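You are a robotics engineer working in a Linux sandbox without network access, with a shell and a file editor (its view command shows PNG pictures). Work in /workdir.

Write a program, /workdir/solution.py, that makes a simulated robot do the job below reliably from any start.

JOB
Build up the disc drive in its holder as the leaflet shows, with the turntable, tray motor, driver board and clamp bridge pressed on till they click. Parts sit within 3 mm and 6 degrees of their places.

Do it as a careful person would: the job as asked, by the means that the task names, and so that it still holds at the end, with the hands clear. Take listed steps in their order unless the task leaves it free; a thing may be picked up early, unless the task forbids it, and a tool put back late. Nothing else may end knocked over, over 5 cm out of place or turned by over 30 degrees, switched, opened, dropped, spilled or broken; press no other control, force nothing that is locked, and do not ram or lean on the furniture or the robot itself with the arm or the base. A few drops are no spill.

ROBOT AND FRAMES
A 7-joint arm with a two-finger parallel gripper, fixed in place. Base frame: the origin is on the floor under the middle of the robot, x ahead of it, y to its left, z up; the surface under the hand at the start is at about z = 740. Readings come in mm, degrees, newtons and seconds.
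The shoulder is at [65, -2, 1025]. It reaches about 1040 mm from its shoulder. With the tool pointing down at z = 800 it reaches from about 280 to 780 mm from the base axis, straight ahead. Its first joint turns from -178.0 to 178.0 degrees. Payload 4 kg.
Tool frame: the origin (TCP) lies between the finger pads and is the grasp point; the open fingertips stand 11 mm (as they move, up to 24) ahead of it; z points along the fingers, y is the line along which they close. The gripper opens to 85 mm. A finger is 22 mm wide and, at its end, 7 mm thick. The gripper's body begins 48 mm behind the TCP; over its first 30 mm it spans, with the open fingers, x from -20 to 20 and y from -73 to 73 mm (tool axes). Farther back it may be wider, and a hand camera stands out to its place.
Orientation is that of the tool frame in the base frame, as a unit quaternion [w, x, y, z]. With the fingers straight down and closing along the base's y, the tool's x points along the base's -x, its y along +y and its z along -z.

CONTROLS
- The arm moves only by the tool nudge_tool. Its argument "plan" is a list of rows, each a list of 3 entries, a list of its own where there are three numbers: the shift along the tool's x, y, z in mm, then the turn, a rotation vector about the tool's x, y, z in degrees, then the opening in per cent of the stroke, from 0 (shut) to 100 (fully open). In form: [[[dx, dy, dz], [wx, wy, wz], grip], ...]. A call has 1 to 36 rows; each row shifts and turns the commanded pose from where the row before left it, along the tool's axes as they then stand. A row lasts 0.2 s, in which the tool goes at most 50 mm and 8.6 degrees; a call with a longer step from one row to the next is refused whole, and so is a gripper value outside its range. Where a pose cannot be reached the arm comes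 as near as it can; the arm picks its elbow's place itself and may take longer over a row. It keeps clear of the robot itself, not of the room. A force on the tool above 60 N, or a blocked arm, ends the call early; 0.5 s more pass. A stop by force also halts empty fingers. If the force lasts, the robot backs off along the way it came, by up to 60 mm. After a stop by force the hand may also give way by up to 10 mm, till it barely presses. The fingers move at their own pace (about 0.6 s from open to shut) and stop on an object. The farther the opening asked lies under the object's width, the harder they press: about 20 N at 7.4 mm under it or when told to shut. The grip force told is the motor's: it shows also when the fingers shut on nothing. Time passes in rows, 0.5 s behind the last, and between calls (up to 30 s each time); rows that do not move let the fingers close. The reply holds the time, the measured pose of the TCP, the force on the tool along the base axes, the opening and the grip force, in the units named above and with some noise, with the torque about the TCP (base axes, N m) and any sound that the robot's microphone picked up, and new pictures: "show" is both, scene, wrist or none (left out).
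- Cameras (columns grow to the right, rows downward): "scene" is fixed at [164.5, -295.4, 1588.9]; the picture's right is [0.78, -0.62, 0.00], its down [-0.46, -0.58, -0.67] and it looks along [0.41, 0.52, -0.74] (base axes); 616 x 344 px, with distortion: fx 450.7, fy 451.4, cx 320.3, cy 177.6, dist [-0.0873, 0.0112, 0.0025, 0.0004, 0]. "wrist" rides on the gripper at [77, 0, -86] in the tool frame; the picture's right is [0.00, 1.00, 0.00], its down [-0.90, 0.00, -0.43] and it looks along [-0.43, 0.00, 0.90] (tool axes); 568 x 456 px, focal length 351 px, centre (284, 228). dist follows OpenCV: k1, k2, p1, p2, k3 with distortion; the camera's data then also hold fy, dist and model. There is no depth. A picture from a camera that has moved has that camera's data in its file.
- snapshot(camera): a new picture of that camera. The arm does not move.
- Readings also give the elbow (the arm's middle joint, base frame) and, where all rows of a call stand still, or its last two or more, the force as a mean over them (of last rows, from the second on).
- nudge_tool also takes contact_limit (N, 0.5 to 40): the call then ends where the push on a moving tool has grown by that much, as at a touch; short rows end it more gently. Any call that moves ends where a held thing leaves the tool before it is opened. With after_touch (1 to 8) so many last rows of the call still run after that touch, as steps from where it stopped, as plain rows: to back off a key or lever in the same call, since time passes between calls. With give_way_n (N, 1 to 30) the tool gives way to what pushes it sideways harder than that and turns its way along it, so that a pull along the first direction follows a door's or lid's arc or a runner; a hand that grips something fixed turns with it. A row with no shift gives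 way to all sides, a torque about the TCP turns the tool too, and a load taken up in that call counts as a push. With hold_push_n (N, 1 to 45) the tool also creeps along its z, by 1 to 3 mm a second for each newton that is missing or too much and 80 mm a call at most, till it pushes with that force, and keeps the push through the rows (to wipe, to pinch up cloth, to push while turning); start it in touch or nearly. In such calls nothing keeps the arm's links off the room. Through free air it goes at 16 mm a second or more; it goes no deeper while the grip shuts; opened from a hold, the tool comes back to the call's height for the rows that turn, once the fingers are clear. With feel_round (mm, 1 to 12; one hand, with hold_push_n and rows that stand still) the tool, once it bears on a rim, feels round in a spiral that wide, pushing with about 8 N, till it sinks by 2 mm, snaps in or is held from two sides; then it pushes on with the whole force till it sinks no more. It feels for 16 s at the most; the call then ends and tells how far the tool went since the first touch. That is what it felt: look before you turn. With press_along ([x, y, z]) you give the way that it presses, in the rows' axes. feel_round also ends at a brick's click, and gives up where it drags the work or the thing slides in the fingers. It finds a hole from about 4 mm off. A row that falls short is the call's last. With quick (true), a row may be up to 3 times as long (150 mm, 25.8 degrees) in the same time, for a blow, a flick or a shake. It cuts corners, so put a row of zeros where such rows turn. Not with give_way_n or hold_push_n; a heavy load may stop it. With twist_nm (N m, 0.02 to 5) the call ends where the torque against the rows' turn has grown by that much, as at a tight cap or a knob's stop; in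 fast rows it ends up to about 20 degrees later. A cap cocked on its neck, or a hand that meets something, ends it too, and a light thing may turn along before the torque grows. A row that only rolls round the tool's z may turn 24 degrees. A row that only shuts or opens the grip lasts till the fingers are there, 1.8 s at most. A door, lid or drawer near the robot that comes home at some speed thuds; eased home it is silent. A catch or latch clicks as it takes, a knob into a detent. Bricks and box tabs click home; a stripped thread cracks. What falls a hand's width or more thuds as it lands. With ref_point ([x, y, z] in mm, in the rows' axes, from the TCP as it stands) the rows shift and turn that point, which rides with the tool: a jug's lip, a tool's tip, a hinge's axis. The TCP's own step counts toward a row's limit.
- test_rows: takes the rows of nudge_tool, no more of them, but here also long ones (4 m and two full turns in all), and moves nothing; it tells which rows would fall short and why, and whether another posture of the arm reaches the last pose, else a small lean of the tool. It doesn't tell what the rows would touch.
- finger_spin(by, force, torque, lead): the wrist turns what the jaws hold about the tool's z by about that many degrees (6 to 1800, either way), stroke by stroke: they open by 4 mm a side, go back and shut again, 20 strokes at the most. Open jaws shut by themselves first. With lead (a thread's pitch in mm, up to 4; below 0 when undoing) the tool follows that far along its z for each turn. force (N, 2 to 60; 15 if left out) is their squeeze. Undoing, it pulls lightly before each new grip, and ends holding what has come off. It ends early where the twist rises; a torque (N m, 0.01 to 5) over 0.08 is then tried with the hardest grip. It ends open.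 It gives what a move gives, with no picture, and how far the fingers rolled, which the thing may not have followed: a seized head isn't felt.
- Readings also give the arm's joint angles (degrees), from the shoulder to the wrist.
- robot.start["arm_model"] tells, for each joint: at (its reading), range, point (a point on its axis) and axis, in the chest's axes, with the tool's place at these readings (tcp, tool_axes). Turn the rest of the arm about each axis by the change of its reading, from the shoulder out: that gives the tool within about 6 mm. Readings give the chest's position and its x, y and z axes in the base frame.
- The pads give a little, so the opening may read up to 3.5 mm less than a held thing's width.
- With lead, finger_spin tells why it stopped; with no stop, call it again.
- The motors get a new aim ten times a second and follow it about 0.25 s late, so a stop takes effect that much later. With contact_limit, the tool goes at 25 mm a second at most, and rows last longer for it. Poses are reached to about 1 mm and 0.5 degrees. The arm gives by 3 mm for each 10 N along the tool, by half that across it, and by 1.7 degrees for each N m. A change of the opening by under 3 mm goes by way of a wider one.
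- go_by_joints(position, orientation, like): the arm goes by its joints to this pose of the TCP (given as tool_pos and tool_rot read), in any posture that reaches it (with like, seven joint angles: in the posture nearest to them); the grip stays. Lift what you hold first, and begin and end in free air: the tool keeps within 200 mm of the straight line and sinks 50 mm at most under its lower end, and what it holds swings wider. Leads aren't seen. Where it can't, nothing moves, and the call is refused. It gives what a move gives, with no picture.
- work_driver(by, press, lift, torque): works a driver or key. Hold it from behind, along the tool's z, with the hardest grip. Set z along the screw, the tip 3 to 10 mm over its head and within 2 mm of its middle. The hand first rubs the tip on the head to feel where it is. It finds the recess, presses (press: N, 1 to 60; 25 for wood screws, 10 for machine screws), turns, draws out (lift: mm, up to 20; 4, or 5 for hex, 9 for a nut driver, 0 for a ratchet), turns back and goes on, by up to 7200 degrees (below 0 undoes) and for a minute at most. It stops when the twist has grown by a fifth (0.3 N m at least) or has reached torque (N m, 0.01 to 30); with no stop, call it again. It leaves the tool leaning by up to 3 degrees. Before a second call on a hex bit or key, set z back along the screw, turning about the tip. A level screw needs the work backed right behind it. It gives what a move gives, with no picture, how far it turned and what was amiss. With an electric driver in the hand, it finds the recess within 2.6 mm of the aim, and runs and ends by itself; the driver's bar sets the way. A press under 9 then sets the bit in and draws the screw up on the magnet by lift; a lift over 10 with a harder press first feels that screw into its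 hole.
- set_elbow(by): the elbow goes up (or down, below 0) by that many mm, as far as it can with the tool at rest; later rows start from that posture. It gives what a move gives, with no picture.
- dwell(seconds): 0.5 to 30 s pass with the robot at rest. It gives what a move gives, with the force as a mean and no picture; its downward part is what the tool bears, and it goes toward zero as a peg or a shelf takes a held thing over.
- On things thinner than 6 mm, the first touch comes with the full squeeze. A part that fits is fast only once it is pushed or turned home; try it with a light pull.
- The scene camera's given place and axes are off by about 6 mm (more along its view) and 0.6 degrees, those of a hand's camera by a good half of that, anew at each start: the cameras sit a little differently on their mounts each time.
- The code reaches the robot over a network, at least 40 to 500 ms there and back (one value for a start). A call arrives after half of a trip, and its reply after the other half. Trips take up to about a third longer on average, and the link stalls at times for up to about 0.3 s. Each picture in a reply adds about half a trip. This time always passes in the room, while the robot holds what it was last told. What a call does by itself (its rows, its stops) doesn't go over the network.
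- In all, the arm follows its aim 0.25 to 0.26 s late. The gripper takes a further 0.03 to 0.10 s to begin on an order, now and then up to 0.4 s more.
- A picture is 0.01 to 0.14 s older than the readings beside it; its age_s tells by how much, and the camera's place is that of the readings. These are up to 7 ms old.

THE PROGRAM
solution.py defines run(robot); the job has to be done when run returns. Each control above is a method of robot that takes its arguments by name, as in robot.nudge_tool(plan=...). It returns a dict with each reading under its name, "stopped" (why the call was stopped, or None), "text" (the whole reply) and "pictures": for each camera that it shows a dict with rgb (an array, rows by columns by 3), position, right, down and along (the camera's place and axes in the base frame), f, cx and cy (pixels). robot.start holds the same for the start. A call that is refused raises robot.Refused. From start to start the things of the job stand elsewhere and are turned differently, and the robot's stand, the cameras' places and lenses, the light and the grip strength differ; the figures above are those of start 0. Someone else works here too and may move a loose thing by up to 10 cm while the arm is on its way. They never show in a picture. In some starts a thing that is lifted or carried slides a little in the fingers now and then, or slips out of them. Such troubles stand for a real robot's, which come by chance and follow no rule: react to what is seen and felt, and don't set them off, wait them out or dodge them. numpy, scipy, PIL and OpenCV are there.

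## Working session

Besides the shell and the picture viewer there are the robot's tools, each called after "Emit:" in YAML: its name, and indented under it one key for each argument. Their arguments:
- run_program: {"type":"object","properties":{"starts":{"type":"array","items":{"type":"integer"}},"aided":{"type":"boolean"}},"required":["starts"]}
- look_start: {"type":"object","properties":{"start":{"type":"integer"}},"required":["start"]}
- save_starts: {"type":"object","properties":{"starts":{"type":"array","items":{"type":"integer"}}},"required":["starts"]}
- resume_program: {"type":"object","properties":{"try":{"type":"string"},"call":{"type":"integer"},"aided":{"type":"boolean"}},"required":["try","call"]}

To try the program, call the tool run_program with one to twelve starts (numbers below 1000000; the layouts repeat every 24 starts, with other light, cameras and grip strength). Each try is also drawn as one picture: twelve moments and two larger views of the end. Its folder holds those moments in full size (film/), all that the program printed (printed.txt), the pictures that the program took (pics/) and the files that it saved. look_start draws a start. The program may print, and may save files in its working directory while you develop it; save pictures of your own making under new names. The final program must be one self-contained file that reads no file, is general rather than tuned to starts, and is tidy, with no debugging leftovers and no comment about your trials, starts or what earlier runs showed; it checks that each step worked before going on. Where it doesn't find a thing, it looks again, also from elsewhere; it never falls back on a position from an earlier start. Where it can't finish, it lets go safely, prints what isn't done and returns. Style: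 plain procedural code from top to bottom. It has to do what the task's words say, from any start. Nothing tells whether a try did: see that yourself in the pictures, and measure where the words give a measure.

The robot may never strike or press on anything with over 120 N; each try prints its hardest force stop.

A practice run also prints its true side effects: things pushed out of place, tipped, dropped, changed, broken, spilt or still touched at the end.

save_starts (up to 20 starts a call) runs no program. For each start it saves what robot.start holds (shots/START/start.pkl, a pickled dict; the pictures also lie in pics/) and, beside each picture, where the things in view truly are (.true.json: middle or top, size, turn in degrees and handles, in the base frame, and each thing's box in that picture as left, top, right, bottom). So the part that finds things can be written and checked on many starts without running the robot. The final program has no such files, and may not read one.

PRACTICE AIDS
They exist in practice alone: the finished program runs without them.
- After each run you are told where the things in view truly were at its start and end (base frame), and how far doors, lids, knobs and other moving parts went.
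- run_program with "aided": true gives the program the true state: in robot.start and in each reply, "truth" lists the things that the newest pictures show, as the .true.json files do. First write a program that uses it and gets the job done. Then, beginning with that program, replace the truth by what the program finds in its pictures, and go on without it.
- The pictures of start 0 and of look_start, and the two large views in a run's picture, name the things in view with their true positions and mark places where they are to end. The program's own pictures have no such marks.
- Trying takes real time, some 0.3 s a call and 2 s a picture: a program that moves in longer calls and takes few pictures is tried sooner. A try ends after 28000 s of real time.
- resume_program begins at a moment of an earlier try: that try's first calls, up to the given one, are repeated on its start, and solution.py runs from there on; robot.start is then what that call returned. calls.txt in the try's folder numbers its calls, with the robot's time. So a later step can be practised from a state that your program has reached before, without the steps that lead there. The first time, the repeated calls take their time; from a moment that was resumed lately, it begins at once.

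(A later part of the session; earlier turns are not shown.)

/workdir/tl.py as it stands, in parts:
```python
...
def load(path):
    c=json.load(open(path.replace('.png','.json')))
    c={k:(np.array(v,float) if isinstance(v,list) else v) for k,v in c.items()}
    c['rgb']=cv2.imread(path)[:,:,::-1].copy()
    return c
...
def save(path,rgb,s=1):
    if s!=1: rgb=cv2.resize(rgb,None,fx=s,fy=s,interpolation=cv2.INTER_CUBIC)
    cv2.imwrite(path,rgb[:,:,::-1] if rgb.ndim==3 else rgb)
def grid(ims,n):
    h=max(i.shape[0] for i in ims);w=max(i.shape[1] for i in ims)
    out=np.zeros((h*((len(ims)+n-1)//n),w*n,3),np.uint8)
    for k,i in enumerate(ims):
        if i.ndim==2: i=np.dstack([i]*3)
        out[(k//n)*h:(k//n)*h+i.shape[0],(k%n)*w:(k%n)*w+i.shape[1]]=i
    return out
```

View /workdir/v/a.png

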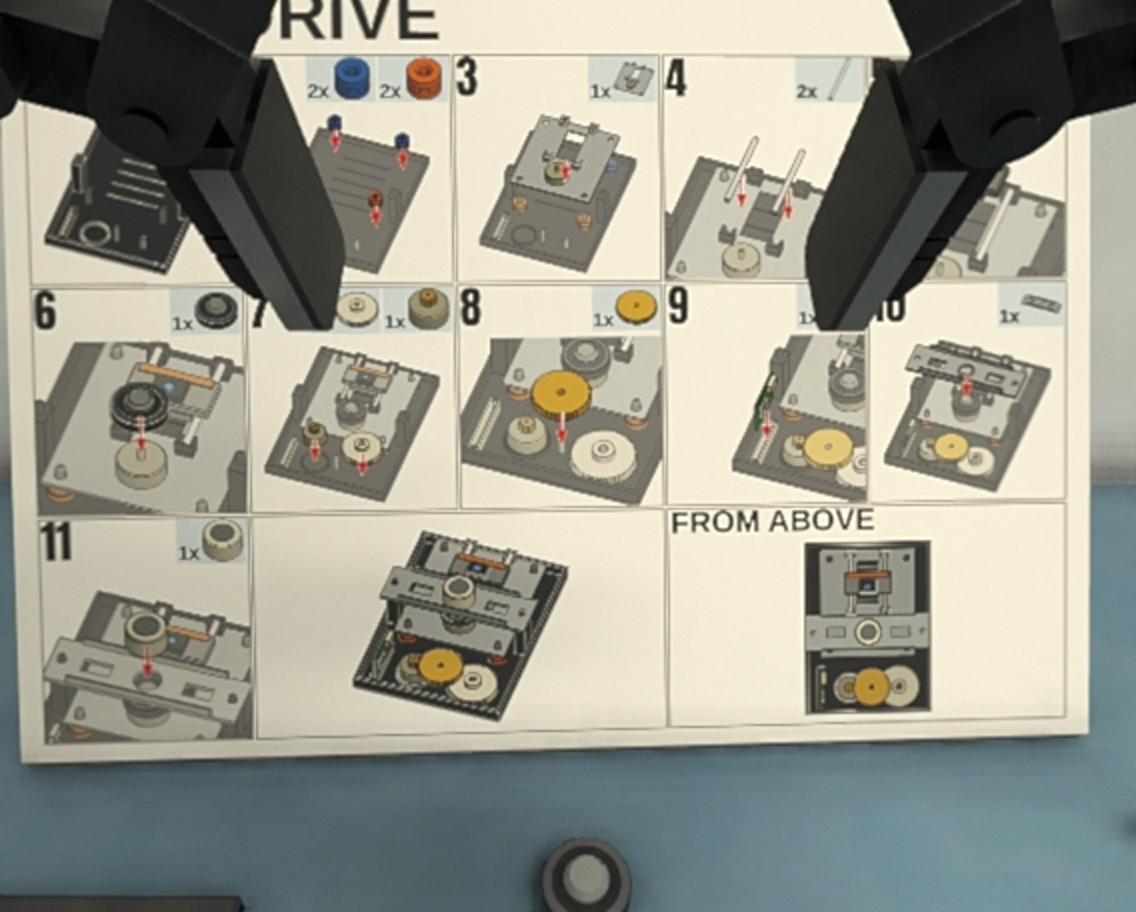

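View /workdir/v/b.png

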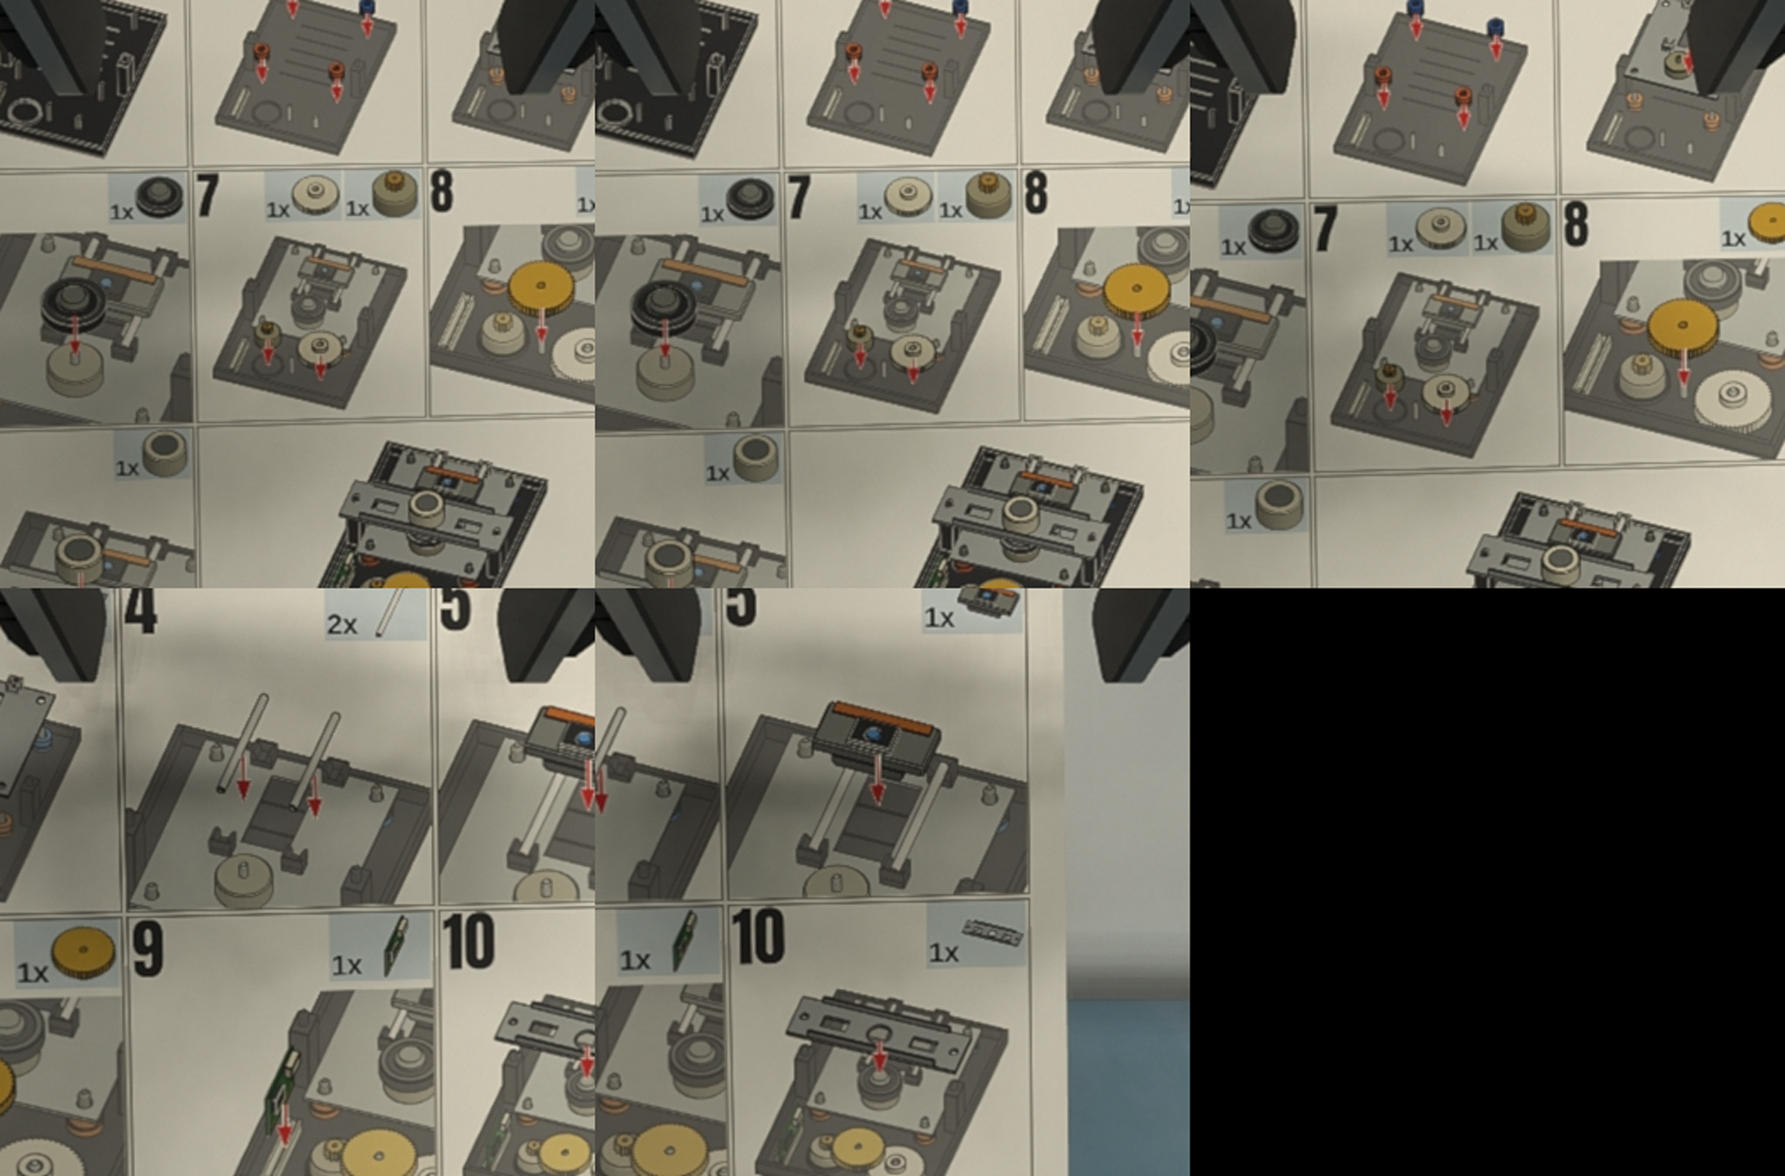

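View /workdir/v/c.png

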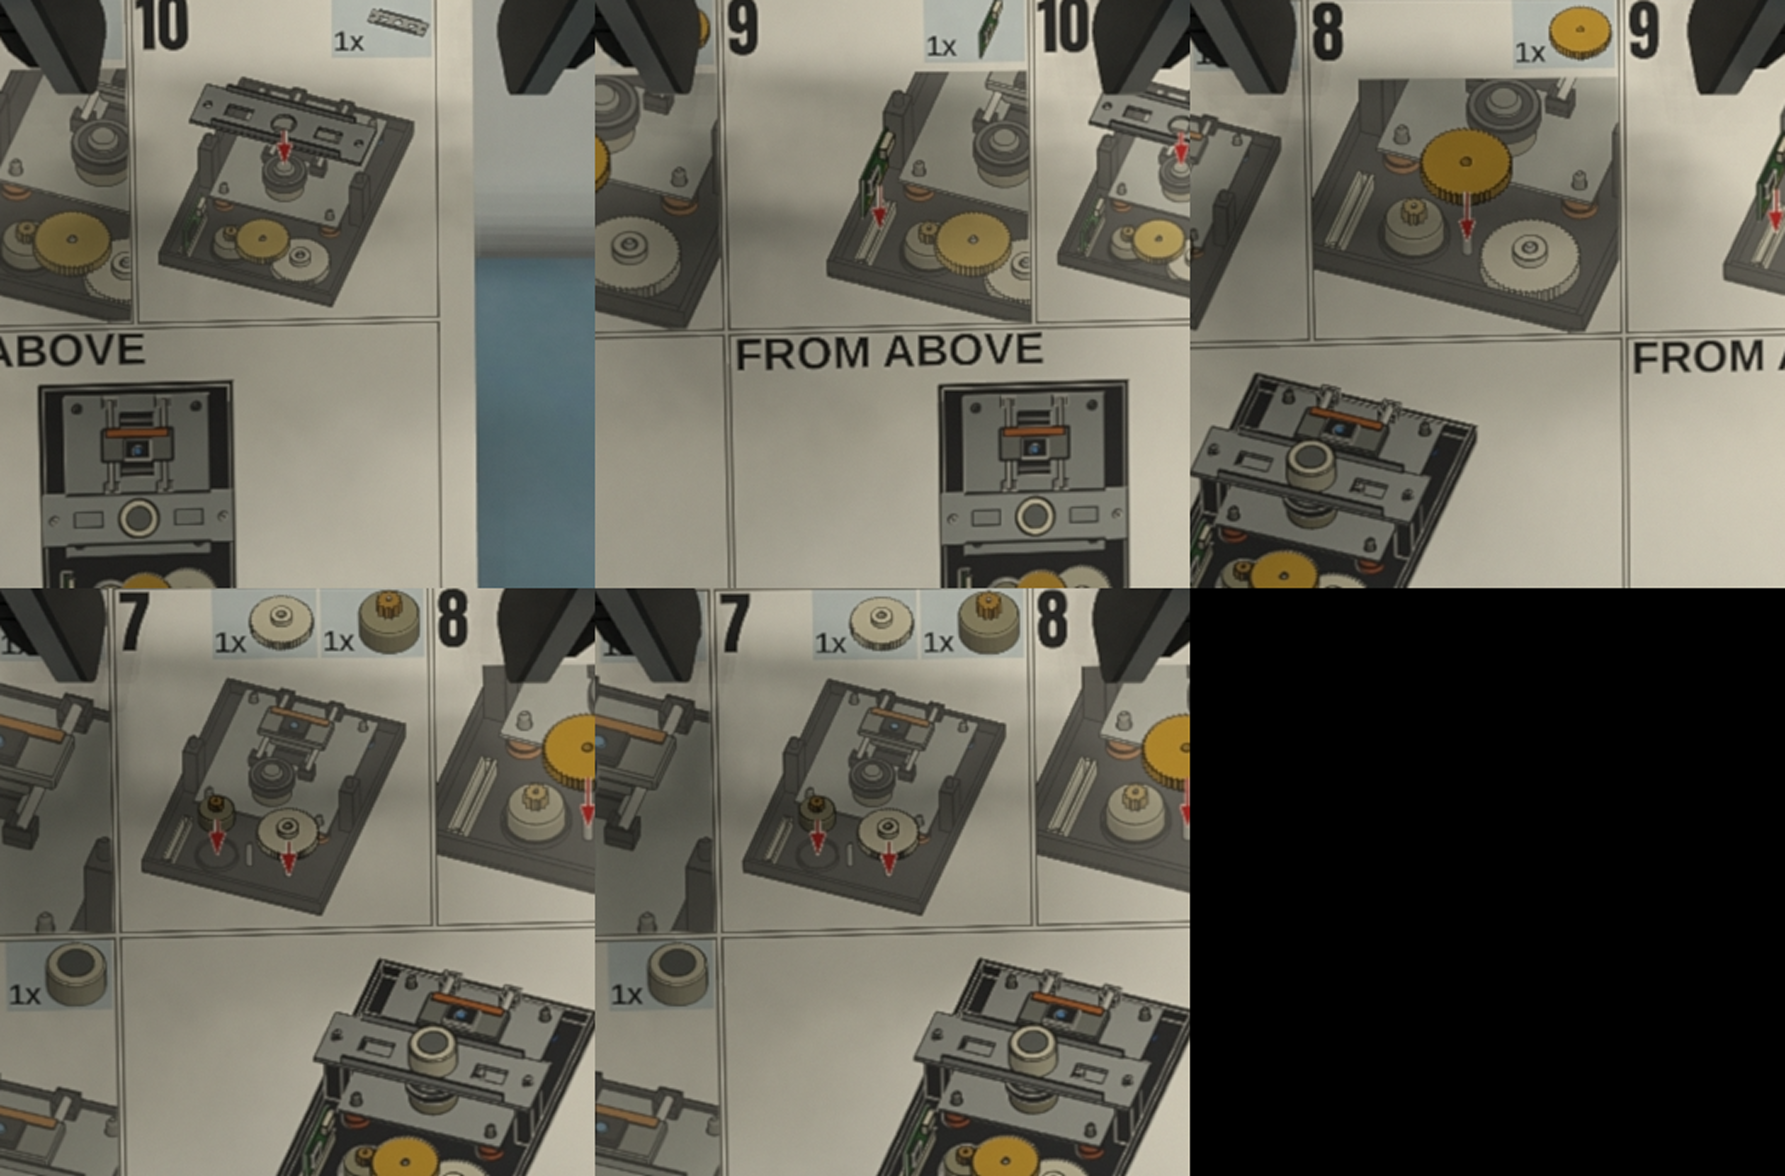

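View /workdir/v/d.png

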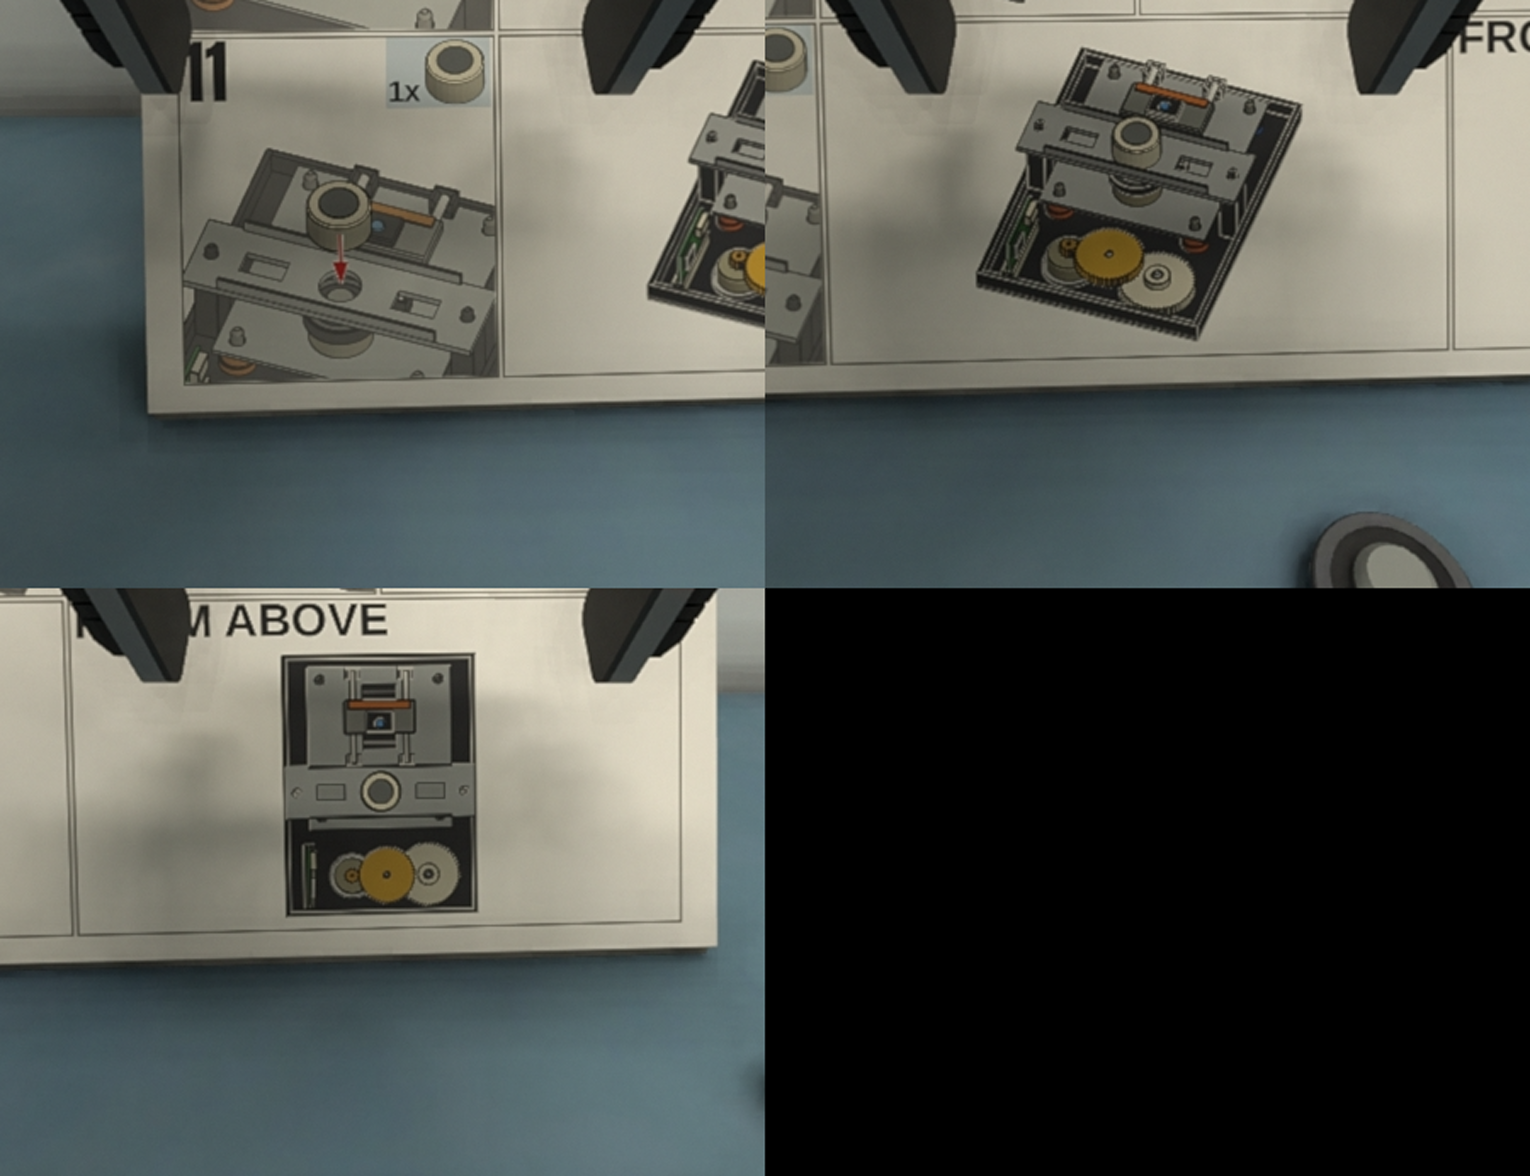

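```bash
cd /workdir; python3 -c "
from tl import *
import glob
fs=sorted(glob.glob('runs/004_start0/pics/*wrist.png'))
def gam(i): return (255*(i/255.)**0.6).astype(np.uint8)
ims=[gam(load(f)['rgb']) for f in fs[15:]]
save('v/a.png',grid(ims[0:4],2),1.5)
save('v/b.png',grid(ims[4:7],2),1.5)
ims=[load(f)['rgb'] for f in fs[15:]]
save('v/c.png',grid(ims[7:13],3),1.1)
save('v/d.png',grid([i[138:318,194:374] for i in ims[13:]],4),2.2)
"
```

```text
(no output)
```

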